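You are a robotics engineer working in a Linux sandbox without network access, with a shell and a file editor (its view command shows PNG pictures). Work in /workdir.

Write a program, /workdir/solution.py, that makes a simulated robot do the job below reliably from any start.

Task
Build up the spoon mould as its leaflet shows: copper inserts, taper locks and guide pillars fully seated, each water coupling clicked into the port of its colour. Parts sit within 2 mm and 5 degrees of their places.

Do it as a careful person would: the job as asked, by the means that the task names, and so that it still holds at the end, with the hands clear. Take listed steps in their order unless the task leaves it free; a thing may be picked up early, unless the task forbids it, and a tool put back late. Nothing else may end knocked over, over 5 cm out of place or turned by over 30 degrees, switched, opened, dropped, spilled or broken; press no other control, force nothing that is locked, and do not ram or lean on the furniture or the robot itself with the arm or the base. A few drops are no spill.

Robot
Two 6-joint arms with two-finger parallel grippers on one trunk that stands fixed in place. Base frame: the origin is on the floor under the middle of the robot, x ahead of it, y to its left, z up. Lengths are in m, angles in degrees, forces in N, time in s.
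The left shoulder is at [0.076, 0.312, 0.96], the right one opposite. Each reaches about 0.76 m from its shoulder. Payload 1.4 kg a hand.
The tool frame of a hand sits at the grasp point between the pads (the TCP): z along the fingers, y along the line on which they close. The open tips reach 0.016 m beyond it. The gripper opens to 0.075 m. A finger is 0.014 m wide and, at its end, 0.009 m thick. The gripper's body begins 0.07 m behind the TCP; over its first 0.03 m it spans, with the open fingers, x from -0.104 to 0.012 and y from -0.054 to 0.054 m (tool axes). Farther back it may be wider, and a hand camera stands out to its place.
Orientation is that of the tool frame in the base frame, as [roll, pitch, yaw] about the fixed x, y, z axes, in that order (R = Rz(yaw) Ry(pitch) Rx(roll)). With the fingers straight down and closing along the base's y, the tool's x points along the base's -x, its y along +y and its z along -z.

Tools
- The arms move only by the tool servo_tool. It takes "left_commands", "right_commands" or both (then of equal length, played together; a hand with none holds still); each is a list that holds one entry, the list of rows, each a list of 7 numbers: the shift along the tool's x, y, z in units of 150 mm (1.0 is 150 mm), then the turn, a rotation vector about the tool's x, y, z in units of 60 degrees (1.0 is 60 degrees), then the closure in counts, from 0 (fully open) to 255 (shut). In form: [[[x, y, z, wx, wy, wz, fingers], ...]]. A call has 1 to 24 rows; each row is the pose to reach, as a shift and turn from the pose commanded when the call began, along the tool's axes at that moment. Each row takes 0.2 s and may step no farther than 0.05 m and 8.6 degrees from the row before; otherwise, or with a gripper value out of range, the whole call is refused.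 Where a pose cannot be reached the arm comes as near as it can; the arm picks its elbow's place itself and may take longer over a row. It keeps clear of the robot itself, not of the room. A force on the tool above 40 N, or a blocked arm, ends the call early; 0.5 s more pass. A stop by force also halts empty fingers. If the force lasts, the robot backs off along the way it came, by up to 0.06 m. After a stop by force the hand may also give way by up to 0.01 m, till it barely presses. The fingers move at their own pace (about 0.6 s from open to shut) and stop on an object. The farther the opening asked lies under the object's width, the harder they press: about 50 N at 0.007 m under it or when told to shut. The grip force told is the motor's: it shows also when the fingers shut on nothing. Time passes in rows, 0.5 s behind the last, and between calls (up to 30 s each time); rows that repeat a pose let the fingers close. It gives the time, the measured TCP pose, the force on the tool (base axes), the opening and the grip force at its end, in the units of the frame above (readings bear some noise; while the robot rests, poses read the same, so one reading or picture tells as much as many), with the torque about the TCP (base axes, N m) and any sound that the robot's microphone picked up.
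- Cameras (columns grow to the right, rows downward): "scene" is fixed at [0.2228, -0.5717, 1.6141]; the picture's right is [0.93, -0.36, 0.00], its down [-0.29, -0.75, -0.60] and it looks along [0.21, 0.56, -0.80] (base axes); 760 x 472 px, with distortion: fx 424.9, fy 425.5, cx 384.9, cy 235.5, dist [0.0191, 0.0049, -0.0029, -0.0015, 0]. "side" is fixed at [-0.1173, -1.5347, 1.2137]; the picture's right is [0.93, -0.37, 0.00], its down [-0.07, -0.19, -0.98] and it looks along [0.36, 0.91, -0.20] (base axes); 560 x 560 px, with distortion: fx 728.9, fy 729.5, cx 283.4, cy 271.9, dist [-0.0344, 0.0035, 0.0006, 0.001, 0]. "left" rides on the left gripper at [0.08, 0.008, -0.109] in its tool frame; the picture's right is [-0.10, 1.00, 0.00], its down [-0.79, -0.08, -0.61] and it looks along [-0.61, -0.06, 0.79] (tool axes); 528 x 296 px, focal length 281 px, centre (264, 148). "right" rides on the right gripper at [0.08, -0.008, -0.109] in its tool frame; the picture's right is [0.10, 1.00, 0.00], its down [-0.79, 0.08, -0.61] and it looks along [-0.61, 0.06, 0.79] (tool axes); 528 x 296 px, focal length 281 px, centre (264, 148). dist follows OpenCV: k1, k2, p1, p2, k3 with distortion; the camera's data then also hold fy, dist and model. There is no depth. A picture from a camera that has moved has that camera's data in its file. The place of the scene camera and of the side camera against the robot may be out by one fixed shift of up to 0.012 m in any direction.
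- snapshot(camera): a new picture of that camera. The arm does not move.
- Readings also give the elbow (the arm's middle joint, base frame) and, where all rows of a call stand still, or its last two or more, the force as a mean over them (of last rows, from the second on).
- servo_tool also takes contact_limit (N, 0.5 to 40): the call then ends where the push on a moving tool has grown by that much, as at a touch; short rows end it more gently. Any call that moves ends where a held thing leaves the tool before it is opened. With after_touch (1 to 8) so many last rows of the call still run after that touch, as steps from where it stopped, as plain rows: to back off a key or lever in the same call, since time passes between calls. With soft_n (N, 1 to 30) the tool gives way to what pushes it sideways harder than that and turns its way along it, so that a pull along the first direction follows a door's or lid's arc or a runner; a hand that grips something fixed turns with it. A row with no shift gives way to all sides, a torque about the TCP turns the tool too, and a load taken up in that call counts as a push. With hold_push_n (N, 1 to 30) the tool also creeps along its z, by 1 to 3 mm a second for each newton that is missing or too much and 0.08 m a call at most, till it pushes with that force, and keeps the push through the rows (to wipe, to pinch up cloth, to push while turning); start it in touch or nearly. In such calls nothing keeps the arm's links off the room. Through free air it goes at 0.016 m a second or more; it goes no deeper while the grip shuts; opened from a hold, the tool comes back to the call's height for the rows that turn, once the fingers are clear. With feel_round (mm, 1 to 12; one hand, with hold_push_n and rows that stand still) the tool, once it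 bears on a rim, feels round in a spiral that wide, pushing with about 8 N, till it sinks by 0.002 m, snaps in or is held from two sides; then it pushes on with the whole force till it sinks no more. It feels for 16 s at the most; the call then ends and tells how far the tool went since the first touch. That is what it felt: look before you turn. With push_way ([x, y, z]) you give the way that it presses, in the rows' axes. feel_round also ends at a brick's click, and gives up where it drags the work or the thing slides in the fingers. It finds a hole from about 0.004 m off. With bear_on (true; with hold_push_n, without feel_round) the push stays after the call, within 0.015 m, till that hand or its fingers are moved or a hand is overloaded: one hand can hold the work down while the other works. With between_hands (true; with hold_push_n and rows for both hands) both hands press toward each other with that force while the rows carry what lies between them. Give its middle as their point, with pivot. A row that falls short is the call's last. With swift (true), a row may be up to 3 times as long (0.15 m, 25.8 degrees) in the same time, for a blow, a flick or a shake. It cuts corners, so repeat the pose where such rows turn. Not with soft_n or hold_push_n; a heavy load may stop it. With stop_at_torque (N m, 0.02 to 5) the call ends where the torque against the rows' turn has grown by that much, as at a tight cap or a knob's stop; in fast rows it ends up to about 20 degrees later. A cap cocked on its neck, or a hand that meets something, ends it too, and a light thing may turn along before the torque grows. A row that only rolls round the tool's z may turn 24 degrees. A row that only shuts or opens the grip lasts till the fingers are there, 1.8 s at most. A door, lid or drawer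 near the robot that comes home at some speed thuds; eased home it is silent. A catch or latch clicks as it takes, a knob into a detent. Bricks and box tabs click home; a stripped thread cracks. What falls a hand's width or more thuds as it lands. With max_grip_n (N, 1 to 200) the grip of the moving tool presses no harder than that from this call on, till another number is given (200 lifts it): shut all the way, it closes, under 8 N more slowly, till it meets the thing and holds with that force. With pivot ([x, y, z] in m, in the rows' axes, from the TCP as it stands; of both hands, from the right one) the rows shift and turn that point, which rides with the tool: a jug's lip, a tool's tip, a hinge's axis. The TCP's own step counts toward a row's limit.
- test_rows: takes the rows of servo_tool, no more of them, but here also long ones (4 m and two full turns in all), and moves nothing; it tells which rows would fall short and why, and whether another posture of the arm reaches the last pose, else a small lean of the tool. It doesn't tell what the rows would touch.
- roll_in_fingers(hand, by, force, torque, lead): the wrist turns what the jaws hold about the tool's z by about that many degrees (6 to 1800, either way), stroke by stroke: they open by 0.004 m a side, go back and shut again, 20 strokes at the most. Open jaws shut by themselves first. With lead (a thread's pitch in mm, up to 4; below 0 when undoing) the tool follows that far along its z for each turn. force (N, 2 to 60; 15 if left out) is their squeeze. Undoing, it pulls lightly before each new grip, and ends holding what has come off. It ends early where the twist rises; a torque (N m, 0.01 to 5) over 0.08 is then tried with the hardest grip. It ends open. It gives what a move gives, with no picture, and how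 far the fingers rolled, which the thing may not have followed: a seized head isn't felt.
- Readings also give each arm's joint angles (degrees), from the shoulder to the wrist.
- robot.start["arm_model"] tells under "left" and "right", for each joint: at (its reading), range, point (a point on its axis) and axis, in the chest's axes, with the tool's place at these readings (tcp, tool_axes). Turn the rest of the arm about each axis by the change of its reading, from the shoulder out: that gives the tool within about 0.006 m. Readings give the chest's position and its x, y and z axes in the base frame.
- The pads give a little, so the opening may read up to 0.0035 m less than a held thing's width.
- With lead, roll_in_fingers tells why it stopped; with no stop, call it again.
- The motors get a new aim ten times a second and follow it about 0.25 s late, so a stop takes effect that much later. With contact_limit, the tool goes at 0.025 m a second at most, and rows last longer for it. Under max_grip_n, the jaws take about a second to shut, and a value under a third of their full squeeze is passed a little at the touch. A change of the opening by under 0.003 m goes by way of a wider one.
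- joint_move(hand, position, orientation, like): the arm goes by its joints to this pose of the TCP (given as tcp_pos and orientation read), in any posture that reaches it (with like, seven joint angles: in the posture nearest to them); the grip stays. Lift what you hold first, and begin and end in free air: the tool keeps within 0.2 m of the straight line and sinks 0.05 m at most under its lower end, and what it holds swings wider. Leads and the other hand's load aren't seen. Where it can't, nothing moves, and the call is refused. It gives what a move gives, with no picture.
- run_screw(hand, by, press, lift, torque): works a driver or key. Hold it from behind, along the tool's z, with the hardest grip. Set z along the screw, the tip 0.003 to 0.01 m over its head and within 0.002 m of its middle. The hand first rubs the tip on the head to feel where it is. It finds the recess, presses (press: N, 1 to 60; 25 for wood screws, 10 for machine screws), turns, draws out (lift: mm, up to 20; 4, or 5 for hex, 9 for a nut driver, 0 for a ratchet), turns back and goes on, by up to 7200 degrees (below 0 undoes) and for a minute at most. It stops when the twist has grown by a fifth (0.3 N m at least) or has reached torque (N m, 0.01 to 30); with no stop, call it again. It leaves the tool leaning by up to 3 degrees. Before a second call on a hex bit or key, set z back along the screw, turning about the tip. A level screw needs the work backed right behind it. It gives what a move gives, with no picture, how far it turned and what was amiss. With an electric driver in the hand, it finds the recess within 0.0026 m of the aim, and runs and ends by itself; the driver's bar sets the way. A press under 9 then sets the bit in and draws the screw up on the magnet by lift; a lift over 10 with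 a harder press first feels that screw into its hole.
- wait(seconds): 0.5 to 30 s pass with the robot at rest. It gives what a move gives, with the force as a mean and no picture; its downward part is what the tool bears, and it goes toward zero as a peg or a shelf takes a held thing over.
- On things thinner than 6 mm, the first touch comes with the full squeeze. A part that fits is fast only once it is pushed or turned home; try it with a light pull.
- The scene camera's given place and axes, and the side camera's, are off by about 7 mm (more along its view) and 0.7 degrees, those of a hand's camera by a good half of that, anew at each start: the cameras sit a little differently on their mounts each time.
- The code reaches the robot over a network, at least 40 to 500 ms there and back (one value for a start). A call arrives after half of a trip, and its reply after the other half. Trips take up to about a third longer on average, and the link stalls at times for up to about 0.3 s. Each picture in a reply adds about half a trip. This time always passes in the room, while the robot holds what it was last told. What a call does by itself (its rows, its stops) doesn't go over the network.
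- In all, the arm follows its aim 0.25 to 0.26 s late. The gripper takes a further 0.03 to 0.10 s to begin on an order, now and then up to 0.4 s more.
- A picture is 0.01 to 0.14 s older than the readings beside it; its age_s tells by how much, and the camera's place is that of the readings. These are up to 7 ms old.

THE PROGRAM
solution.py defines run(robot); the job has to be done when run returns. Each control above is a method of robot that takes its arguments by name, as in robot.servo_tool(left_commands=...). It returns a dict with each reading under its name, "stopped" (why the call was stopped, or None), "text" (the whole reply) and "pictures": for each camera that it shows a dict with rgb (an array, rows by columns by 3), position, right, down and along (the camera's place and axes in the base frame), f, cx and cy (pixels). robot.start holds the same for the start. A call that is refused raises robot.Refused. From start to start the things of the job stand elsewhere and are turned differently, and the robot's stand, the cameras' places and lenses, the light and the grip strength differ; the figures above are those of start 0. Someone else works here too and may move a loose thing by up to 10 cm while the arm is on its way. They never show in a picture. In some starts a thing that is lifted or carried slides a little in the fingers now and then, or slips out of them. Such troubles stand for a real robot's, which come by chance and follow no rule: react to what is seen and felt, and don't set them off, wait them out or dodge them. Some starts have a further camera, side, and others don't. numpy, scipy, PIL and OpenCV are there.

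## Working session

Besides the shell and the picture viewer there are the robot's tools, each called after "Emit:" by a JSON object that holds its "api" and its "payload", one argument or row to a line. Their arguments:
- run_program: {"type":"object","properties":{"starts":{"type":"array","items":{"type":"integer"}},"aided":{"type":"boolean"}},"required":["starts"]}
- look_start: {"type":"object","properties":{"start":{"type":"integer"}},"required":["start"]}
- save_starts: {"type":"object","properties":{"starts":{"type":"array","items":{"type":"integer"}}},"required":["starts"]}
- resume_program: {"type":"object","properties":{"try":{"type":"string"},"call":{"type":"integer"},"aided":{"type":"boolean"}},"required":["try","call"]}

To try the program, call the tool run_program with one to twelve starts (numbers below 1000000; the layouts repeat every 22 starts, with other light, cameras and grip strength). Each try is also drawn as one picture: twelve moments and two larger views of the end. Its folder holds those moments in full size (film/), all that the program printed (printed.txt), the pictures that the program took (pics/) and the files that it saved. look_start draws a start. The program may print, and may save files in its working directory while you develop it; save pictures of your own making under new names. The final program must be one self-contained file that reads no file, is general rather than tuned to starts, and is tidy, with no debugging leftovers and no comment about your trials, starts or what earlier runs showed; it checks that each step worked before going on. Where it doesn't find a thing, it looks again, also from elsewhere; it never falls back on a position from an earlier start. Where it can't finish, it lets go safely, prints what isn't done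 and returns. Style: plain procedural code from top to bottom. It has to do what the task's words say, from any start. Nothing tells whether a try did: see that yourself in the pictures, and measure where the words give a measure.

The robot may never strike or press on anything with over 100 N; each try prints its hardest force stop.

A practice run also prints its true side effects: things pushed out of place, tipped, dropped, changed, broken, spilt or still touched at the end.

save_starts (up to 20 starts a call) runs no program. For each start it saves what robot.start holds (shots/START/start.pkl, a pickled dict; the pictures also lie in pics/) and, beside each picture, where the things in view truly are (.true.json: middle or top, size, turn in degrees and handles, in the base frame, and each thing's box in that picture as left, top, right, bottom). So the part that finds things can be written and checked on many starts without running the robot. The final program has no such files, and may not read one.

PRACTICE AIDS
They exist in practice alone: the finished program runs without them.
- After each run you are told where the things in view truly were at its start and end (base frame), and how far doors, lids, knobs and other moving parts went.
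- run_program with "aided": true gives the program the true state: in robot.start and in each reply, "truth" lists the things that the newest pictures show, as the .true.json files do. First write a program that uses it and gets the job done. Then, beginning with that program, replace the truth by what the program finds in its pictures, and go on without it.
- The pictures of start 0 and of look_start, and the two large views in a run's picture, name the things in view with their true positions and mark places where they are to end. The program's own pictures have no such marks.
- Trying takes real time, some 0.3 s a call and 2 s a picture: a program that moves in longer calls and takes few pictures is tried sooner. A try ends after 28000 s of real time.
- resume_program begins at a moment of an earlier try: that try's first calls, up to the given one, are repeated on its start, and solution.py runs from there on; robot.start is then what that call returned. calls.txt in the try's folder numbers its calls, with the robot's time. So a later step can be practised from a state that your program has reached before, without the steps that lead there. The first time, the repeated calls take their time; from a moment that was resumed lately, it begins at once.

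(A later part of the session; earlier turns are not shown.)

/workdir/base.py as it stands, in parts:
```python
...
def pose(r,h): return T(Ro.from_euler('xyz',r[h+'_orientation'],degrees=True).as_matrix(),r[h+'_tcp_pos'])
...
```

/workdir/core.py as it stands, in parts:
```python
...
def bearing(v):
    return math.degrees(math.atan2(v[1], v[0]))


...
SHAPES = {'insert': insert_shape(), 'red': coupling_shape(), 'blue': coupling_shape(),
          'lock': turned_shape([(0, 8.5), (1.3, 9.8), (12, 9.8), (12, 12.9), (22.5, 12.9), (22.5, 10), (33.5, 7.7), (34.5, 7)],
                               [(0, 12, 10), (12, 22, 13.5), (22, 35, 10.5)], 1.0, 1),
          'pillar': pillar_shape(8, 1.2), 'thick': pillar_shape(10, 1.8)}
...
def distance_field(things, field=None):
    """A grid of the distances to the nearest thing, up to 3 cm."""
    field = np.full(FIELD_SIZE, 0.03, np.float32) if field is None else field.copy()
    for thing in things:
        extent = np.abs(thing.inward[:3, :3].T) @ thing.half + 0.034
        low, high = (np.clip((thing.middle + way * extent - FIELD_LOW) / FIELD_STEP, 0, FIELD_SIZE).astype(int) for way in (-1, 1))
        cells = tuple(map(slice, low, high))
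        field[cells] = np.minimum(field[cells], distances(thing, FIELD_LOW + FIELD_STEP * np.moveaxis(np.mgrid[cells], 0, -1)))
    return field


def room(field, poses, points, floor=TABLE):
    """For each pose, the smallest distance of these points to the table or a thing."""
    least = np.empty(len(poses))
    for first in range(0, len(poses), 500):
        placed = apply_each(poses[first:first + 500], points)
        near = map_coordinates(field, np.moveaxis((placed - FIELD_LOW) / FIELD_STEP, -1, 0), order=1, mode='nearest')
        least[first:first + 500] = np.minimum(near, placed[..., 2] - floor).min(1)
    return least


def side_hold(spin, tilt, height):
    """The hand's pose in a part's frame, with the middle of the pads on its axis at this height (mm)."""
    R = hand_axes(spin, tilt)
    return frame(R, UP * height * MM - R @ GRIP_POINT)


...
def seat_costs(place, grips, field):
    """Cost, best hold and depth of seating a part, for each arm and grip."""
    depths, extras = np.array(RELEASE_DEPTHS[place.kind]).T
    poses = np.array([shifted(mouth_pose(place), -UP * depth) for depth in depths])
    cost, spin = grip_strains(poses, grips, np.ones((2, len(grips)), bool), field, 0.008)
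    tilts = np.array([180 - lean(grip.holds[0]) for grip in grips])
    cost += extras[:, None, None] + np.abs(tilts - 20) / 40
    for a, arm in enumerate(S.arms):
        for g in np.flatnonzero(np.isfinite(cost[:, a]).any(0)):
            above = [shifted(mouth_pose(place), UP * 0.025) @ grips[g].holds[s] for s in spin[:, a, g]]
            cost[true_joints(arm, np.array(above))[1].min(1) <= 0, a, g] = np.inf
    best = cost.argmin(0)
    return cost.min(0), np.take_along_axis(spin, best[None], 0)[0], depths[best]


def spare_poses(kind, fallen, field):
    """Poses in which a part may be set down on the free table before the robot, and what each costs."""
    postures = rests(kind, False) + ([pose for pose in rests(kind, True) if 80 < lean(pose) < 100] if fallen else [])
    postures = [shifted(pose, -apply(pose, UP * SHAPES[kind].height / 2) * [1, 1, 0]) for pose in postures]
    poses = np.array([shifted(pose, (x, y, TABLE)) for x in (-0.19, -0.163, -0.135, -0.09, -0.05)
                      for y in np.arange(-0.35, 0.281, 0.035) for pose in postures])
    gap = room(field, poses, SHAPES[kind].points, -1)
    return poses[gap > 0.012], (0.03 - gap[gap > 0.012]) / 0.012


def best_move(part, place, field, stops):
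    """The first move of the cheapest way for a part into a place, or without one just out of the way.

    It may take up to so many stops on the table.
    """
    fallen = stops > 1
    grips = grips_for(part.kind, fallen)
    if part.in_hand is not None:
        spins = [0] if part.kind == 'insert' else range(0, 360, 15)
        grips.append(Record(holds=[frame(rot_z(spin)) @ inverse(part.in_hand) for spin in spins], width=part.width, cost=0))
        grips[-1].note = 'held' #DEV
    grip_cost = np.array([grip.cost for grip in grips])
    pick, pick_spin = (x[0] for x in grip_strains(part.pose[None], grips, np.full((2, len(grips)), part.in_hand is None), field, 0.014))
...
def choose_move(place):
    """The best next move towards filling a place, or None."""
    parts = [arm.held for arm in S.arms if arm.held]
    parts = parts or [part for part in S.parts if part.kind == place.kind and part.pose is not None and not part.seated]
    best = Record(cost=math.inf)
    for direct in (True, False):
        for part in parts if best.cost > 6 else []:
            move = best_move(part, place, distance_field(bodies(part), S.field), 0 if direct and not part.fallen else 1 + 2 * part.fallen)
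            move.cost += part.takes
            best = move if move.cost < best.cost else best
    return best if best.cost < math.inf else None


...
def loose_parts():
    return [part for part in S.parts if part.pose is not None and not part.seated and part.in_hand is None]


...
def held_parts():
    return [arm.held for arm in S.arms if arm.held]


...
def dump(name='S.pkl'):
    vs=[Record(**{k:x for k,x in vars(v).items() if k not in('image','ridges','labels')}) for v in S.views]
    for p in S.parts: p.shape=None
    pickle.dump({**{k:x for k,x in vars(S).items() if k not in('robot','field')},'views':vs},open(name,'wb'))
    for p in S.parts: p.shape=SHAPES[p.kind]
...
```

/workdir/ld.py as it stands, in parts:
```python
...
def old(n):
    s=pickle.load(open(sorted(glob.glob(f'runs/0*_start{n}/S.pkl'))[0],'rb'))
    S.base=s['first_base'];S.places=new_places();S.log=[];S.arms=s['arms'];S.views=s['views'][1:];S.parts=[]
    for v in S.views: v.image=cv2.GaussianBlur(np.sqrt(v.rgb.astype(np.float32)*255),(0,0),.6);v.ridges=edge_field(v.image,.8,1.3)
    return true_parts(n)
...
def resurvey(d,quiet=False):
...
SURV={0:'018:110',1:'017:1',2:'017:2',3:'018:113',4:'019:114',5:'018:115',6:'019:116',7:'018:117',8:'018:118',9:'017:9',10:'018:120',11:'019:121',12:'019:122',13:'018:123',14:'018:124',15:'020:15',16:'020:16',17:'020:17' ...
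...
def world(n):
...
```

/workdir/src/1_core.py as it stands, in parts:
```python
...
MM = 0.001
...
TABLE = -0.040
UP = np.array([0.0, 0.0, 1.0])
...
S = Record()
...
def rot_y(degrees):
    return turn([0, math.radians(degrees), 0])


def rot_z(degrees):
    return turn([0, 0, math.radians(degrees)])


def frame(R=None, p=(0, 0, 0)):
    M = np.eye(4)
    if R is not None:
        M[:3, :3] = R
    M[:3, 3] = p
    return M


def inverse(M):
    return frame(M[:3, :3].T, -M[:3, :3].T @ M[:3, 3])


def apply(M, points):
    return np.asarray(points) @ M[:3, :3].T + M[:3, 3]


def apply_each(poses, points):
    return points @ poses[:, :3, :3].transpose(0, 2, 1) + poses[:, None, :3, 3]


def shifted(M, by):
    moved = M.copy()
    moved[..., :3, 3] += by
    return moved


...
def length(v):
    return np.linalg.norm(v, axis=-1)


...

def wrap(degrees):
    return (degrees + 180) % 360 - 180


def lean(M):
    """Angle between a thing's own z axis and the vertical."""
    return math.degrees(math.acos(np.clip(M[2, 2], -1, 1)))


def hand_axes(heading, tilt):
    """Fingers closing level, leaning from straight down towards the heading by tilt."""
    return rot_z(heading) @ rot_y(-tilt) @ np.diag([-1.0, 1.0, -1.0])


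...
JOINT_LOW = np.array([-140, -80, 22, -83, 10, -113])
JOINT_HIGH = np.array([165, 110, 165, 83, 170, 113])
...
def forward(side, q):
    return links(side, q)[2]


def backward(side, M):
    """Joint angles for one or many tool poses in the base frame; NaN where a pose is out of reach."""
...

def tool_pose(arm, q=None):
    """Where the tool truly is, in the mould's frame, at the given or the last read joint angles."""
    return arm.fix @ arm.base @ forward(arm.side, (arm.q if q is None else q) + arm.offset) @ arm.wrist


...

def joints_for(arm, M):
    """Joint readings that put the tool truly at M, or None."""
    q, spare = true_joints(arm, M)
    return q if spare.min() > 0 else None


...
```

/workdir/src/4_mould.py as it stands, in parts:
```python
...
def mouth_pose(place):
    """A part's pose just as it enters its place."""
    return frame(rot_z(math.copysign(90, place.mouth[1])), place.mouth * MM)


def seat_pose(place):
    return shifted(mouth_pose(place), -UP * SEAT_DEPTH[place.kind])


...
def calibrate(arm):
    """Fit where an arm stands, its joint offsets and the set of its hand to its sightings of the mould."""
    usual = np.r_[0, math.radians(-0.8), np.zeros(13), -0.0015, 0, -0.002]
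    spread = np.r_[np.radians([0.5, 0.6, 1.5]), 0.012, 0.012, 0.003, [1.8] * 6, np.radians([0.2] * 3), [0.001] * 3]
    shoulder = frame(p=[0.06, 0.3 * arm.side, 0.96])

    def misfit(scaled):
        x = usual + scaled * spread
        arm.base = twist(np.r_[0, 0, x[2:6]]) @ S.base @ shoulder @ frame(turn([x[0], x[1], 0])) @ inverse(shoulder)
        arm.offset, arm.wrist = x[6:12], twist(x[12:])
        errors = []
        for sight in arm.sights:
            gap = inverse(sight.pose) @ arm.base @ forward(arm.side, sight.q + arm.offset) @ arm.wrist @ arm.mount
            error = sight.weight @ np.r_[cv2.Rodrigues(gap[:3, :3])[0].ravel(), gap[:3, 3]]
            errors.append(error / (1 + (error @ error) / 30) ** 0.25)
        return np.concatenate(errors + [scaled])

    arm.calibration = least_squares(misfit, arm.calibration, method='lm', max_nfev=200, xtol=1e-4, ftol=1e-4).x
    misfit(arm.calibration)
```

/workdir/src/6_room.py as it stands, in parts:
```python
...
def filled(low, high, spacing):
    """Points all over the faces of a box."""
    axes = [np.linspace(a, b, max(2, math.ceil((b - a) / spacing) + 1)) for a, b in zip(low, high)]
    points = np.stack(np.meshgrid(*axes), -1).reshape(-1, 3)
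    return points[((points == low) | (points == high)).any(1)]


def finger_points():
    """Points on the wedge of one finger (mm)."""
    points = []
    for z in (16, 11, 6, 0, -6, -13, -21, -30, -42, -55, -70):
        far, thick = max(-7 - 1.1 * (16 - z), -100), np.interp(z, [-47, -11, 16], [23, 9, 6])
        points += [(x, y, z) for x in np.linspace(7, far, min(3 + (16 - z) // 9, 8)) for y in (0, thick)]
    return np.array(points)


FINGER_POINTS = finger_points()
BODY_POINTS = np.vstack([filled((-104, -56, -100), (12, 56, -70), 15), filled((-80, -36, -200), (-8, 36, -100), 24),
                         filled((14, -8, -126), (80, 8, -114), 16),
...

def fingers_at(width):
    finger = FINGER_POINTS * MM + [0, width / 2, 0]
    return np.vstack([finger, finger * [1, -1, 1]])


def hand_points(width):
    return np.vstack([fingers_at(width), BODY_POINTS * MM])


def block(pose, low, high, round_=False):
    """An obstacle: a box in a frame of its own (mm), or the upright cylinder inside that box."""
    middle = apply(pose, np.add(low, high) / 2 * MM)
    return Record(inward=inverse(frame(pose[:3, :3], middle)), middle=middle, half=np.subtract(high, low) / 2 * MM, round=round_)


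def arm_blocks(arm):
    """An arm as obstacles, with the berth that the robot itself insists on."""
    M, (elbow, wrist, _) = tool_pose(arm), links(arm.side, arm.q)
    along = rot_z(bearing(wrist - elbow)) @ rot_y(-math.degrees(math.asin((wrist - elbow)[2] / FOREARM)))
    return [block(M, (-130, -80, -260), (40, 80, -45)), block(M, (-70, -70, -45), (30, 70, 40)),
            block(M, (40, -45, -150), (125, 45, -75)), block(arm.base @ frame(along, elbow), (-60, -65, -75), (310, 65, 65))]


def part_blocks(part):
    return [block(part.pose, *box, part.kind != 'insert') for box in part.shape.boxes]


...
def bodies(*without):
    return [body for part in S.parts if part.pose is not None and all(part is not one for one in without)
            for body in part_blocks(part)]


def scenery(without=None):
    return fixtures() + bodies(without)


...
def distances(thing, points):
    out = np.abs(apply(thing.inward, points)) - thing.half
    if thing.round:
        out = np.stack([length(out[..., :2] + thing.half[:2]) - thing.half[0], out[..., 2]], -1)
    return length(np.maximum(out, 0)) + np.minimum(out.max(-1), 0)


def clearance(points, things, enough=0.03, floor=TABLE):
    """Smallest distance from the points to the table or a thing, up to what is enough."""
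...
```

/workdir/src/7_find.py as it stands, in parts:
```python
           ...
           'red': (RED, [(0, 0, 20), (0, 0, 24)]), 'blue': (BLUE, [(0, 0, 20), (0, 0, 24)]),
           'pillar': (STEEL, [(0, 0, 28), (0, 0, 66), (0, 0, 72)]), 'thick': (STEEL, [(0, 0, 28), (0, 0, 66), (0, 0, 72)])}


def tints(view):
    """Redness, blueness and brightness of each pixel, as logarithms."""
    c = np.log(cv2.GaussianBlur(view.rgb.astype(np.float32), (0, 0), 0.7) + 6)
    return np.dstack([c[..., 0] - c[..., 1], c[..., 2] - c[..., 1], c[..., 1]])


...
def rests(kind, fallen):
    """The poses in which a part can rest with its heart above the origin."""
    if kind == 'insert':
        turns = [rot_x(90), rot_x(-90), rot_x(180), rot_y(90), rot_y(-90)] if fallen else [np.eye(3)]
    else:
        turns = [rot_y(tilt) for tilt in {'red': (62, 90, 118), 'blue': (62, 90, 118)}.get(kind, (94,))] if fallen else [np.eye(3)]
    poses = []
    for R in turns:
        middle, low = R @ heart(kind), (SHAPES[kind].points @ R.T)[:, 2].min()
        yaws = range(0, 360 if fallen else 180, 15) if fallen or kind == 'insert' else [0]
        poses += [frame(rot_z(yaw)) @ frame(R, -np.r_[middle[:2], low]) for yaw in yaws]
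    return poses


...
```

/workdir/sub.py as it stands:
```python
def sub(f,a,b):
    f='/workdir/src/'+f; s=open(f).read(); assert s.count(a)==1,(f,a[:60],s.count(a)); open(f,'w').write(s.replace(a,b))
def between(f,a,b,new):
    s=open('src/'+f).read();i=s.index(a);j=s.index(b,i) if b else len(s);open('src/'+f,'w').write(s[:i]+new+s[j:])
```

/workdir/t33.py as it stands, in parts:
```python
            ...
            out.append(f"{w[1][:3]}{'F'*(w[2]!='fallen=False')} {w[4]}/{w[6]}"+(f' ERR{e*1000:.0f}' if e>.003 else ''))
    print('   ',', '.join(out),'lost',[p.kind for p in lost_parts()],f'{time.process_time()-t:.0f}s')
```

```bash
cd /workdir; cp -r src bak/src_before_plan2; cat > /tmp/e1.py <<'E'
from sub import *
sub('1_core.py','''def wrap(degrees):
    return (degrees + 180) % 360 - 180


''','')
between('1_core.py','def tool_pose(arm, q=None):','def joints_for','''def droop(q):
    """How far the joints give under the arm's own weight without the readings showing it."""
    upper, fore, hand = np.moveaxis(np.sin(np.radians(np.cumsum(q[..., 1:4], -1))), -1, 0)
    none = np.zeros_like(upper)
    return np.stack([none, 0.56 * upper - 0.55 * fore + 0.12 * hand, 0.88 * fore + 0.1 * hand, 0.31 * hand, none, none], -1)


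def unfixed_pose(arm, q):
    return arm.base @ forward(arm.side, q + arm.offset + droop(q + arm.offset)) @ arm.wrist


def tool_pose(arm, q=None):
    """Where the tool truly is, in the mould's frame, at the given or the last read joint angles."""
    return arm.fix @ unfixed_pose(arm, arm.q if q is None else q)


def true_joints(arm, M):
    """Joint readings that put the tool truly at one or many poses, and how far they are from their limits."""
    q = backward(arm.side, inverse(arm.fix @ arm.base) @ M @ inverse(arm.wrist))
    q = q - droop(q) - arm.offset
    return q, np.nan_to_num(np.minimum(q - JOINT_LOW, JOINT_HIGH - q), nan=-1.0)


''')
sub('4_mould.py',"usual = np.r_[0, math.radians(-0.8), np.zeros(13), -0.0015, 0, -0.002]","usual = np.r_[0, math.radians(-0.93), np.zeros(13), -0.0018, 0, -0.0021]")
sub('4_mould.py',"arm.base @ forward(arm.side, sight.q + arm.offset) @ arm.wrist @ arm.mount","unfixed_pose(arm, sight.q) @ arm.mount")
sub('6_room.py',"[23, 9, 6]","[23, 9.5, 8]")
between('6_room.py','BODY_POINTS = ','def fingers_at','''# The gripper's body, its neck, its motor, the camera's stalk and the camera.
BODY_POINTS = np.vstack([filled((-104, -55, -100), (12, 55, -65), 18), filled((-76, -32, -138), (-12, 32, -119), 22),
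                         filled((-76, -95, -205), (-12, 95, -138), 28), filled((14, -10, -126), (80, 10, -114), 20),
                         filled((-20, -11, -17), (20, 11, -1), 14) @ rot_y(-38).T[[1, 0, 2]] + [80, 0, -109]])


''')
sub('6_room.py',"block(M, (-130, -80, -260), (40, 80, -45))","block(M, (-130, -100, -260), (40, 100, -45))")
sub('7_find.py',"""[rot_y(tilt) for tilt in {'red': (62, 90, 118), 'blue': (62, 90, 118)}.get(kind, (94,))] if fallen""","""[rot_y(tilt) for tilt in LYING_LEANS[kind]] if fallen""")
sub('7_find.py',"""

def tints(view):""","""LYING_LEANS = {'lock': (90,), 'red': (62, 90, 118), 'blue': (62, 90, 118), 'pillar': (94,), 'thick': (94,)}


def tints(view):""")
sub('7_find.py',"""(0, 0, 72)])}
LYING""","""(0, 0, 72)])}
LYING""")
E
python /tmp/e1.py; cat > src/8_plan.py <<'E'
# ---------------------------------------------------------------- choosing grips and moves

GRIP_POINT = np.array([0.002, 0.0, 0.011])
# Grips from the side: height of the pads' middle and the part's width there (mm), and what the grip costs.
COUPLING_GRIPS = [(23.5, 19, 0), (29, 19, 2), (41.5, 9, 4)]
SIDE_GRIPS = {'insert': [(13, 62, 0), (24.3, 62, 0), (13, 38, 0), (24.3, 38, 0)], 'red': COUPLING_GRIPS, 'blue': COUPLING_GRIPS,
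              'lock': [(18.5, 26, 0), (23, 26, 2), (31, 23, 5), (34, 23, 8)],
              'pillar': [(45, 16, 0), (54, 16, 0.3), (64, 16, 2), (70, 16, 6)],
              'thick': [(45, 20, 0), (54, 20, 0.3), (64, 20, 2), (70, 20, 6)]}
# How deep the hand has to take a part before it lets go, and what it costs not to take it all the way.
RELEASE_DEPTHS = {'insert': [(0.002, 0), (-0.002, 5)], 'lock': [(0.006, 0), (0.001, 3), (-0.003, 6)],
                  'red': [(0.014, 0), (0.006, 4)], 'blue': [(0.014, 0), (0.006, 4)],
                  'pillar': [(0.026, 0), (0.012, 4)], 'thick': [(0.026, 0), (0.012, 4)]}
FIELD_LOW, FIELD_STEP, FIELD_SIZE = np.array([-0.46, -0.60, -0.048]), 0.004, (205, 290, 76)


def distance_field(things, field=None):
    """A grid of the distances to the nearest thing, up to 3 cm."""
    field = np.full(FIELD_SIZE, 0.03, np.float32) if field is None else field.copy()
    for thing in things:
        extent = np.abs(thing.inward[:3, :3].T) @ thing.half + 0.034
        low, high = (np.clip((thing.middle + way * extent - FIELD_LOW) / FIELD_STEP, 0, FIELD_SIZE).astype(int) for way in (-1, 1))
        for first in range(low[0], high[0], 12):
            cells = (slice(first, min(first + 12, high[0])), *map(slice, low[1:], high[1:]))
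            field[cells] = np.minimum(field[cells], distances(thing, FIELD_LOW + FIELD_STEP * np.moveaxis(np.mgrid[cells], 0, -1)))
    return field


def field_without(part):
    return distance_field(bodies(part), S.field)


def room(field, poses, points, floor=TABLE):
    """For each pose, the smallest distance of these points to the table or a thing."""
    least = np.empty(len(poses))
    for first in range(0, len(poses), 200):
        placed = apply_each(poses[first:first + 200], points)
        near = placed[..., 2] - floor
        cells = np.clip((placed - FIELD_LOW) / FIELD_STEP, 0, np.subtract(FIELD_SIZE, 1))
        close = field[tuple(np.moveaxis(cells.astype(int), -1, 0))] < 0.029
        near[close] = np.minimum(near[close], map_coordinates(field, cells[close].T, order=1))
        least[first:first + 200] = near.min(1)
    return np.minimum(least, 0.03)


def hold_at(R, height):
    """The hand's pose in a part's frame, with the middle of the pads on its axis at this height (mm)."""
    return frame(R, UP * height * MM - R @ GRIP_POINT)


def spun(kind, hold, stops):
    """The hand's poses that give the same hold, turned about the part's axis."""
    return np.array([hold] if kind == 'insert' else [frame(rot_z(spin)) @ hold for spin in np.arange(0, 360, 7.5 if stops else 15)])


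def grips_for(kind, stops):
    """The ways to hold a part; the more stops on the table are allowed, the more unusual ways."""
    grips, own = [], part_blocks(Record(kind=kind, shape=SHAPES[kind], pose=np.eye(4)))
    tilts = np.r_[-40:35:5, 35:78:2.5 if stops else 5]
    tilts = np.r_[tilts, -180:-40:10, 80:180:10] if stops > 1 else tilts
    for height, width, cost in SIDE_GRIPS[kind]:
        for tilt in tilts:
            for spin in {62: (90, -90), 38: (0, 180)}.get(width, (0,)):
                hold = hold_at(hand_axes(spin, tilt), height)
                if clearance(apply(hold, fingers_at(width * MM + 0.002)), own, floor=-1) > -0.001 and (-45 < tilt < 80 or cost != 2):
                    grips.append(Record(holds=spun(kind, hold, stops), width=width * MM, cost=cost))
                    grips[-1].note = (spin, float(tilt), height) #DEV
    if stops > 1 and kind in ('lock', 'red', 'blue'):
        for way in (90, -90):
            hold = hold_at(rot_y(90) @ rot_z(way), SHAPES[kind].height / MM / 2)
            grips.append(Record(holds=spun(kind, hold, stops), width=SHAPES[kind].height, cost=4))
            grips[-1].note = 'ends' #DEV
    return grips


def strain(arm, hands, width, field):
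    """How awkward each pose of the hand is: near to things, to the end of the reach or to a failure. Infinite if impossible."""
    cost = np.full(len(hands), np.inf)
    good = np.flatnonzero((np.abs(hands[:, 2, 1]) < 0.2) & (hands[:, 2, 2] < -0.2))
    q, spare = true_joints(arm, hands[good])
    good, q, spare = (x[spare.min(1) > 0] for x in (good, q, spare))
    fingers = room(field, hands[good], fingers_at(width), TABLE - 0.006) / MM
    good, q, spare, fingers = (x[fingers > -2.5] for x in (good, q, spare, fingers))
    body = room(field, hands[good], BODY_POINTS * MM) / MM
    terms = [(10 - fingers) / 5, (3 - fingers) / 1.2, (25 - body) / 10, (7 - body) / 2, (55 - q[:, 2]) / 15,
             np.maximum(0, 12 - spare[:, [0, 1, 3, 4, 5]]).sum(1) / 6, np.abs(hands[good, 2, 1]) / 0.15]
    cost[good] = (np.maximum(terms, 0) ** 2).sum(0) + np.where(body < -1, np.inf, 0)
    for failed in S.failures:
        change = hands[good] - failed
        cost[good] += 3 * np.exp(-(change[:, :3, :3] ** 2).sum((1, 2)) / 0.3 - (length(change[:, :3, 3]) / 0.012) ** 2)
    return cost


def grip_strains(poses, grips, wanted, field, every=1):
    """Strain and best hold for each pose of a part, arm and wanted grip, of every so many holds."""
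    cost = np.full((len(poses), 2, len(grips)), np.inf)
    spin = np.zeros(cost.shape, int)
    for g, grip in enumerate(grips):
        hands = poses[:, None] @ grip.holds[::every]
        for a in np.flatnonzero(wanted[:, g]):
            each = strain(S.arms[a], hands.reshape(-1, 4, 4), min(0.075, grip.width + 0.010), field).reshape(hands.shape[:2])
            cost[:, a, g], spin[:, a, g] = each.min(1), every * each.argmin(1)
    return cost, spin


def seat_costs(place, grips, wanted, field):
    """Cost, best hold and depth of seating a part, for each arm and grip."""
    depths, extras = np.array(RELEASE_DEPTHS[place.kind]).T
    poses = np.array([shifted(mouth_pose(place), -UP * depth) for depth in depths])
    cost, spin = grip_strains(poses, grips, wanted, field)
    tilts = np.array([180 - lean(grip.holds[0]) for grip in grips])
    cost += extras[:, None, None] + np.abs(tilts - 20) / 40
    for a, arm in enumerate(S.arms):
        for g in np.flatnonzero(np.isfinite(cost[:, a]).any(0)):
            above = shifted(mouth_pose(place), UP * 0.025) @ grips[g].holds[spin[:, a, g]]
            cost[true_joints(arm, above)[1].min(1) <= 0, a, g] = np.inf
    best = cost.argmin(0)
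    return cost.min(0), np.take_along_axis(spin, best[None], 0)[0], depths[best]


def spare_poses(kind, fallen, field, shunned):
    """Poses in which a part may be set down on the free table before the robot, and what each costs."""
    spots = np.array([frame(p=(x, y, TABLE)) for x in (-0.19, -0.163, -0.135, -0.09, -0.05) for y in np.arange(-0.35, 0.281, 0.035)])
    spots = spots[[all(length((spot[:3, 3] - point)[:2]) > 0.05 for point in shunned) for spot in spots]]
    poses = []
    for posture in rests(kind, False) + [pose for pose in rests(kind, True) if fallen and 80 < lean(pose) < 100]:
        posture = shifted(posture, -apply(posture, UP * SHAPES[kind].height / 2) * [1, 1, 0])
        poses.append((spots if lean(posture) < 20 else spots[len(poses) % 3::3]) @ posture)
    poses = np.vstack(poses)
    gap = room(field, poses, SHAPES[kind].points, -1)
    return poses[gap > 0.012], (0.03 - gap[gap > 0.012]) / 0.012


def pick_costs(part, grips, field):
    """Cost and best hold of picking up a part, for each arm and grip."""
    cost, spin = grip_strains(part.pose[None], grips, np.full((2, len(grips)), part.in_hand is None), field)
    return cost[0] + [grip.cost for grip in grips], spin[0]


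def best_move(part, place, field, stops, shunned=()):
    """The first move of the cheapest way for a part into a place, or without one just out of the way.

    It may take up to so many stops on the table, which keep away from the shunned points.
    """
    grips = grips_for(part.kind, stops)
    if part.in_hand is not None:
        grips.append(Record(holds=spun(part.kind, inverse(part.in_hand), stops), width=part.width, cost=0))
        grips[-1].note = 'held' #DEV
    pick, pick_spin = pick_costs(part, grips, field)
    pick[[arm.held is part for arm in S.arms], -1] = 0
    wanted = np.isfinite(pick) | (stops > 0)
    onward, spin, depth = seat_costs(place, grips, wanted, field) if place else np.zeros((3, 2, len(grips)))
    goal = np.tile(mouth_pose(place) if place else np.eye(4), (2, len(grips), 1, 1))
    best = Record(cost=math.inf)
    for stop in range(0 if place else 1, stops + 1):
        if stop == 1:
            poses, pose_cost = spare_poses(part.kind, stops > 1, field, shunned)
            wanted = (pick < pick.min() + 8) | (onward < onward.min() + 4) & (place is not None) | (stops > 1)
            table, table_spin = grip_strains(poses, grips, wanted, field, 4)
        if stop:
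            pause = (table + onward + [grip.cost for grip in grips]).min((1, 2)) + pose_cost + (8 if part.kind in ('red', 'blue') else 4)
            choice = (table + pause[:, None, None]).argmin(0)
            onward, spin = (np.take_along_axis(x, choice[None], 0)[0] for x in (table + pause[:, None, None], table_spin))
            goal = poses[choice]
        total = pick + onward
        a, g = np.unravel_index(total.argmin(), total.shape)
        if total[a, g] < best.cost:
            hold = grips[g].holds[pick_spin[a, g]]
            best = Record(cost=total[a, g], arm=S.arms[a], part=part, place=None if stop else place, depth=depth[a, g], hold=hold,
                          width=grips[g].width, goal=goal[a, g] @ grips[g].holds[spin[a, g]] @ inverse(hold))
            best.note = (stop, grips[g].note, round(float(pick[a, g]), 1), round(float(onward[a, g]), 1)) #DEV
        if best.cost < pick.min() + 6 + 4 * stop or not np.isfinite(pick).any() or not np.isfinite(onward).any():
            break
    return best


def stops_for(part):
    return 3 if part.fallen else 1


def clearing_move(part, place, cost):
    """A move that takes another loose part out of the way, if that is what makes this one so hard."""
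    others = [other for other in loose_parts() if other is not part]
    move = best_move(part, place, distance_field(bodies(part, *others), S.field), stops_for(part))
    if not others or not move.cost < cost - 8:
        return None
    points = np.vstack([apply(pose @ move.hold, hand_points(move.width + 0.010)) for pose in (part.pose, move.goal)])
    blocker = min(others, key=lambda other: clearance(points, part_blocks(other), 1, -1))
    move = best_move(blocker, None, field_without(blocker), stops_for(blocker), points[::25])
    return move if move.cost < cost else None


def choose_move(place):
    """The best next move towards filling a place, or None."""
    parts = held_parts() or [part for part in loose_parts() if part.kind == place.kind]
    best = Record(cost=math.inf)
    for direct in (True, False):
        for part in parts if best.cost > 6 else []:
            move = best_move(part, place, field_without(part), 0 if direct else stops_for(part))
            move.cost += part.takes
            best = move if move.cost < best.cost else best
    if best.cost > 14 and parts and not held_parts():
        best = clearing_move(best.part if best.cost < math.inf else parts[0], place, best.cost) or best
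    return best if best.cost < math.inf else None


def shut_in(part):
    """Whether the parts that are seated before it would make a part much harder to pick up."""
    last = max(i for i, place in enumerate(S.places) if place.kind == part.kind)
    seated = [Record(kind=place.kind, shape=SHAPES[place.kind], pose=seat_pose(place)) for place in S.places[:last]]
    field = field_without(part)
    later = distance_field([body for other in seated for body in part_blocks(other)], field)
    if pick_costs(part, grips_for(part.kind, 0), later)[0].min() < 5:
        return False
    grips = grips_for(part.kind, stops_for(part))
    return pick_costs(part, grips, later)[0].min() > pick_costs(part, grips, field)[0].min() + 4


E
sed -i 's/S.places=new_places()$/S.places=new_places();S.failures=[]/' ld.py; grep -n "def world" -A2 ld.py; ./mk.sh
cat > t40.py <<'E'
from ld import *
def show(m,k):
    hand=m.part.pose@m.hold;T=scenery(m.part);fc=clearance(apply(hand,fingers_at(min(.075,m.width+.01))),T,floor=-1);bc=clearance(apply(hand,BODY_POINTS*MM),T)
    out.append(f'{k}{m.part.kind[0]}{m.arm.name[0].upper()}{m.cost:.0f}'+('>' if m.place is None else '')+(f'{(m.part.pose[:2,3]*1000).round().astype(int)}'+str(m.note).replace(' ','')+f'f{fc*1000:.0f}b{bc*1000:.0f}' if m.cost>8 or fc<.004 else ''))
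    m.part.pose=m.goal;m.part.fallen=lean(m.goal)>20
for n in eval(sys.argv[1]):
    world(n);t=time.process_time();out=[]
    for p in loose_parts():
        if shut_in(p): show(best_move(p,None,field_without(p),stops_for(p)),'EARLY:')
    out.append(f'({time.process_time()-t:.0f}s)')
    for place in S.places:
        for k in range(5):
            m=choose_move(place)
            if m is None:
                p=next(p for p in S.parts if p.kind==place.kind and not p.seated)
                out.append(f'{place.kind}:NONE{(p.pose[:2,3]*1000).round().astype(int)}');p.pose=seat_pose(place);p.seated=True;place.part=p;break
            show(m,'')
            if m.place: m.part.pose=seat_pose(place);m.part.seated=True;place.part=m.part;break
    print(n,f'{time.process_time()-t:.0f}s',*out,flush=True)
E
cat > t47.py <<'E'
from ld import *
for n in eval(sys.argv[1]):
    resurvey(SURV[n],True);core.dump(f'v/surv{n}.pkl')
E
(python t47.py "range(0,22,2)" &  python t47.py "range(1,22,2)"; wait); (python t40.py "range(0,22,2)" > v/o1 2>&1 &  python t40.py "range(1,22,2)" > v/o2 2>&1; wait); sort -n v/o1 v/o2
```

```text
50:def world(n):
51-    core.restore(f'v/surv{n}.pkl',False);S.views=[];S.log=[];S.places=new_places();S.failures=[]
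52-    B=S.base
0 14s (4s) iL1 iL3 iR3 iL1 lL1 lL1 rL3 bL2 pL0 pR1 pL0 tR0
1 13s (4s) iL1 iR0 iR0 iR0 lR1 lL1 rL2 bL2 pR1 pR0 pR1 tR0
2 15s (5s) iL1 iL1 iL0 iR1 lL1 lL1 rL2 bL2 pL1 pR0 pL1 tR0
3 13s (5s) iL2 iR2 iL1 iR1 lL3 lL1 rL2 bL4 pL0 pR1 pL5 tR1
4 14s (5s) iL2 iL2 iR1 iR1 lL1 lL1 rL5 bL2 pL0 pR1 pL0 tR0
5 15s (5s) iL0 iL1 iL1 iL8[115 -10](0,(90,35.0,24.3),5.9,1.6)f1b17 lL1 lL1 rL2 bL2 pL1 pR0 pR2 tR0
6 13s (5s) iL2 iR2 iL1 iR0 lL3 lL2 rL3 bL2 pL1 pR1 pR1 tR0
7 14s (5s) iL1 iR1 iL0 iR0 lL1 lL1 rL2 bL6[ 28 178](0,(0,-35.0,23.5),1.4,4.5)f4b30 pL0 pR3 pL5 tR1
8 15s (4s) iL2 iL2 iL0 iR5> iR1 lL2 lL1 rL2 bL2 pL1 pR1 pR4 tR1
9 13s (5s) iL1 iR0 iL1 iR1 lR1 lL1 rL2 bL2 pR1 pR0 pR0 tR0
10 15s EARLY:bL16>[114  -3](1,(0,47.5,41.5),6.0,10.0)f8b14 (5s) iL1 iL2 iL1 iR5> iR1 lL1 lL1 rL2 bL3 pL1 pR1 pR1 tR1
11 25s (5s) iL1 iR1 iL0 iR0 lL1 lL1 rL2 bL25>[ 10 177](1,(0,110.0,41.5),13.3,11.5)f1b12 bL4 pL0 pR0 pR1 tR0
12 13s (5s) iL0 iR1 iL0 iR0 lL1 lL1 rL2 bL2 pL0 pR0 pL1 tR0
13 22s (6s) iL1 iR1 iL1 iL0 lL1 lL9[116 -13](0,(0,40.0,31),8.7,0.5)f6b11 rL2 bL13>[103 161](1,(0,120.0,23.5),1.8,11.5)f18b22 bL4 pL0 pR0 pR1 tR0
14 23s (5s) iL6> iL2 iR4[-112 -160](0,(90,50.0,24.3),1.8,2.0)f3b26 iL3 iL2 lL8 lL6 rL3 bL2 pL1 pR1 pR1 tR13[ 180 -292](0,(0,72.5,70),11.5,1.3)f14b8
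15 20s (6s) iR0 iR0 iR1 iL2 lL2 lock:NONE[148 272] rR3 bR6 pR0 pR0 pR0 tR0
16 21s (5s) iL0 iL1 iL0 iR4> iL0 lL1 lL1 rL5 bL3 pL1 pR1 pR10[ 138 -336](0,(0,42.5,70),9.1,0.7)f2b19 tR0
17 15s (6s) iL0 iR0 iL0 iR1 lR1 lL1 rL2 bL3 pR1 pR0 pR1 tR0
18 16s (5s) iL1 iL2 iL0 iL0 lL1 lL9[215 252](0,(0,57.5,23),8.0,0.9)f10b9 rL2 bL2 pL4 pR1 pR1 tR0
19 15s (5s) iL0 iL1 iL0 iR0 lL1 lL1 rL2 bL2 pL0 pR0 pL1 tL1
20 15s (5s) iL0 iL1 iL0 iL0 lL1 lL1 rL2 bL2 pL0 pR1 pR3 tR0
21 22s (5s) iL2 iR2 iL1 iR1 lL3 lL1 rL2 bL3 pR4> pL1 pR1 pR1 tR0
```

```bash
cd /workdir; cat > t48.py <<'E'
from ld import *
world(15);p=max((p for p in S.parts if p.kind=='lock'),key=lambda p:p.pose[1,3]);field=field_without(p);a=S.arms[1]
print(apply(a.base,[.06,-.3,.96]),p.pose[:3,3],length((apply(a.base,[.06,-.3,.96])-p.pose[:3,3])[:2]))
for h in (23,31,34):
  for t in np.arange(55,70,1.):
    H=p.pose@np.array([hold_at(hand_axes(s,t),h) for s in np.arange(0,360,2.5)]);q,sp=true_joints(a,H);g=np.flatnonzero(sp.min(1)>0)
    if len(g):
        b=room(field,H[g],BODY_POINTS*MM);b2=room(S.field*0+.03,H[g],BODY_POINTS*MM);i=b.argmax();print(h,t,len(g),f'b {b[i]*1e3:.1f} table only {b2[i]*1e3:.1f} q3 {q[g[i],2]:.0f} heading {bearing(H[g[i]][:3,2]):.0f}',apply(H[g[i]],[.099,0,-.116])*1e3)
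        if b2[i]<-.004: break
E
python t48.py
```

```text
[-0.18 -0.38  0.18] [ 0.15  0.27 -0.04] 0.7341308659906699
23 64.0 7 b -9.3 table only -9.3 q3 23 heading 56 [ 60.88 141.64 -49.01]
31 63.0 3 b -4.2 table only 1.4 q3 22 heading 61 [ 72.28 134.04 -38.27]
31 64.0 7 b -4.3 table only -1.3 q3 26 heading 58 [ 66.63 137.95 -41.01]
31 65.0 11 b -4.0 table only -4.0 q3 23 heading 76 [110.73 120.07 -43.74]
34 63.0 3 b -5.6 table only 4.4 q3 23 heading 61 [ 72.28 134.04 -35.27]
34 64.0 8 b -4.5 table only 1.7 q3 25 heading 56 [ 60.88 141.64 -38.01]
34 65.0 11 b -2.3 table only -1.0 q3 23 heading 76 [110.73 120.07 -40.74]
34 66.0 13 b -3.7 table only -3.7 q3 28 heading 76 [110.88 120.67 -43.46]
34 67.0 15 b -6.4 table only -6.4 q3 35 heading 56 [ 61.93 143.19 -46.17]
```

```bash
cd /workdir; for d in runs/017_* runs/018_*; do awk '/MOVE/{k=substr($2,1,3)} /^   held/{printf "%s%s ", k, $2}' $d/log.txt; echo; done | cut -c1-330; grep -h "^   loose" runs/018_start1{10,20}/log.txt | cut -c1-70 | head -30
```

```text
ins0.61 ins0.85 ins0.83 ins0.51 ins0.84 ins0.85 ins0.9 ins0.72 loc0.92 loc0.85 red0.85 blu0.93 pil0.79 pil0.84 pil0.77 pil0.75 pil0.84 pil0.79 pil0.78 pil0.84 pil0.79 pil0.77 pil0.76 pil0.83 thi0.73 thi0.75 
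ins0.81 ins0.79 ins0.87 ins0.82 ins0.68 loc0.85 loc0.93 red0.92 blu0.89 pil0.79 pil0.71 pil0.92 pil0.88 thi0.73 thi0.78 
ins0.94 ins0.81 ins0.95 ins0.82 ins0.91 loc0.89 loc0.89 red1.0 blu0.88 pil0.88 pil0.86 pil0.87 thi0.91 
ins0.8 ins0.66 ins0.92 ins0.92 ins0.88 ins0.86 ins0.86 ins0.71 loc0.77 loc0.5 loc0.93 loc0.96 red0.84 blu0.8 pil0.74 pil0.64 pil0.89 pil0.87 pil0.67 pil0.58 thi0.76 thi0.79 
ins0.91 ins0.91 ins0.98 ins0.9 ins0.88 ins0.84 ins0.62 ins0.63 ins0.85 ins0.75 loc0.87 loc0.65 loc0.85 loc0.97 red0.86 blu0.74 

ins0.79 ins0.77 ins0.87 ins0.84 ins0.9 ins0.88 loc0.89 loc0.85 loc0.91 loc1.0 red0.76 blu0.79 pil0.74 pil0.94 pil0.87 pil0.86 pil0.92 pil0.9 thi0.89 thi0.9 

ins0.96 ins0.92 ins0.73 ins0.75 ins0.75 ins0.81 loc0.41 loc0.8 loc0.37 red0.88 pil0.84 pil0.97 pil0.8 pil0.89 pil0.65 pil0.9 thi0.85 thi0.85 ins0.81 ins0.93 ins0.86 
ins0.87 ins0.89 ins0.85 ins0.89 ins0.88 ins0.88 ins0.82 loc0.83 loc0.65 loc0.87 loc1.0 red0.86 
ins0.85 ins0.86 ins0.97 ins0.93 ins0.78 ins0.82 ins0.88 ins0.98 ins0.98 ins0.91 ins0.74 loc0.83 loc0.57 loc0.89 loc0.89 red0.96 pil0.83 pil0.81 pil0.89 pil0.87 pil0.93 pil0.93 thi0.89 thi0.82 


ins0.84 ins0.77 ins0.88 ins0.78 ins0.93 ins0.72 ins0.72 ins0.77 loc0.93 loc0.86 
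ins0.87 ins0.86 ins0.84 ins0.92 ins0.94 ins0.87 ins0.81 ins0.86 ins0.91 ins0.41 ins0.36 ins0.4 ins0.38 ins0.43 ins0.41 ins0.42 ins0.35 ins0.4 ins0.41 ins0.49 ins0.38 ins0.45 ins0.52 ins0.35 ins0.43 ins0.37 ins0.38 ins0.41 ins0.38 ins0.35 ins0.36 ins0.38 ins0.38 ins0.4 ins0.37 ins0.29 ins0.35 
   loose 0.77 0.77 125 0.67 [ 1.   0.8 -0.2] [True]
   loose 0.91 0.91 124 0.33 [-0.5 -0.4 -1.1] [True]
   loose 0.56 1.0 91 0.67 [-8.  -0.2  0.9] [True]
   loose 0.97 0.98 91 0.67 [5.5 0.1 0.5] [True]
   loose 0.81 0.84 110 0.67 [1.3 1.4 2.4] [False]
   loose 0.89 0.92 83 0.44 [ 0.2  1.5 -0.3] [True]
   loose 0.99 0.99 82 0.44 [ 0.3  0.4 -0.4] [True]
   loose 0.63 0.7 100 0.67 [ 0.9 -0.5 -0.1] [True]
   loose 0.64 0.64 80 0.67 [-0.5  0.9 -0. ] [True]
   loose 0.79 0.83 112 0.44 [ 0.3 -0.2  0.2] [True]
   loose 0.88 0.9 99 0.44 [-0.8  0.9  0.2] [True]
   loose 0.69 0.69 104 0.67 [-0.3 -0.   0. ] [True]
   loose 0.94 0.94 95 0.44 [-1.9 -2.7 -1.3] [False]
   loose 0.94 0.94 125 0.67 [ 1.3 -0.7 -0.1] [True]
   loose 1.0 1.0 90 0.67 [-1.1 -0.6 -0. ] [True]
   loose 0.85 0.89 90 0.67 [-2.5 -1.7  0.2] [False]
   loose 0.93 0.93 125 0.67 [ 0.3 -1.9 -0.3] [False]
   loose 0.94 0.95 125 0.67 [ 0.5  0.2 -0.6] [True]
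   loose 0.88 0.86 118 0.67 [-0.2 -1.5  0.6] [True]
   loose 0.79 0.79 75 0.67 [-0.1 -0.4 -0.4] [True]
   loose 0.99 1.0 78 0.67 [-0.4  0.4 -0.2] [True]
   loose 0.94 0.95 102 0.67 [ 0.   0.5 -0.2] [True]
   loose 0.92 0.92 85 0.67 [ 1.4 -0.7  1.4] [False]
   loose 0.88 0.88 90 0.67 [ 0.8  0.1 -0.1] [True]
   loose 0.71 0.71 93 0.67 [0.9 0.5 0.8] [False]
   loose 0.84 0.83 102 0.67 [ 0.9 -0.7  0. ] [True]
```

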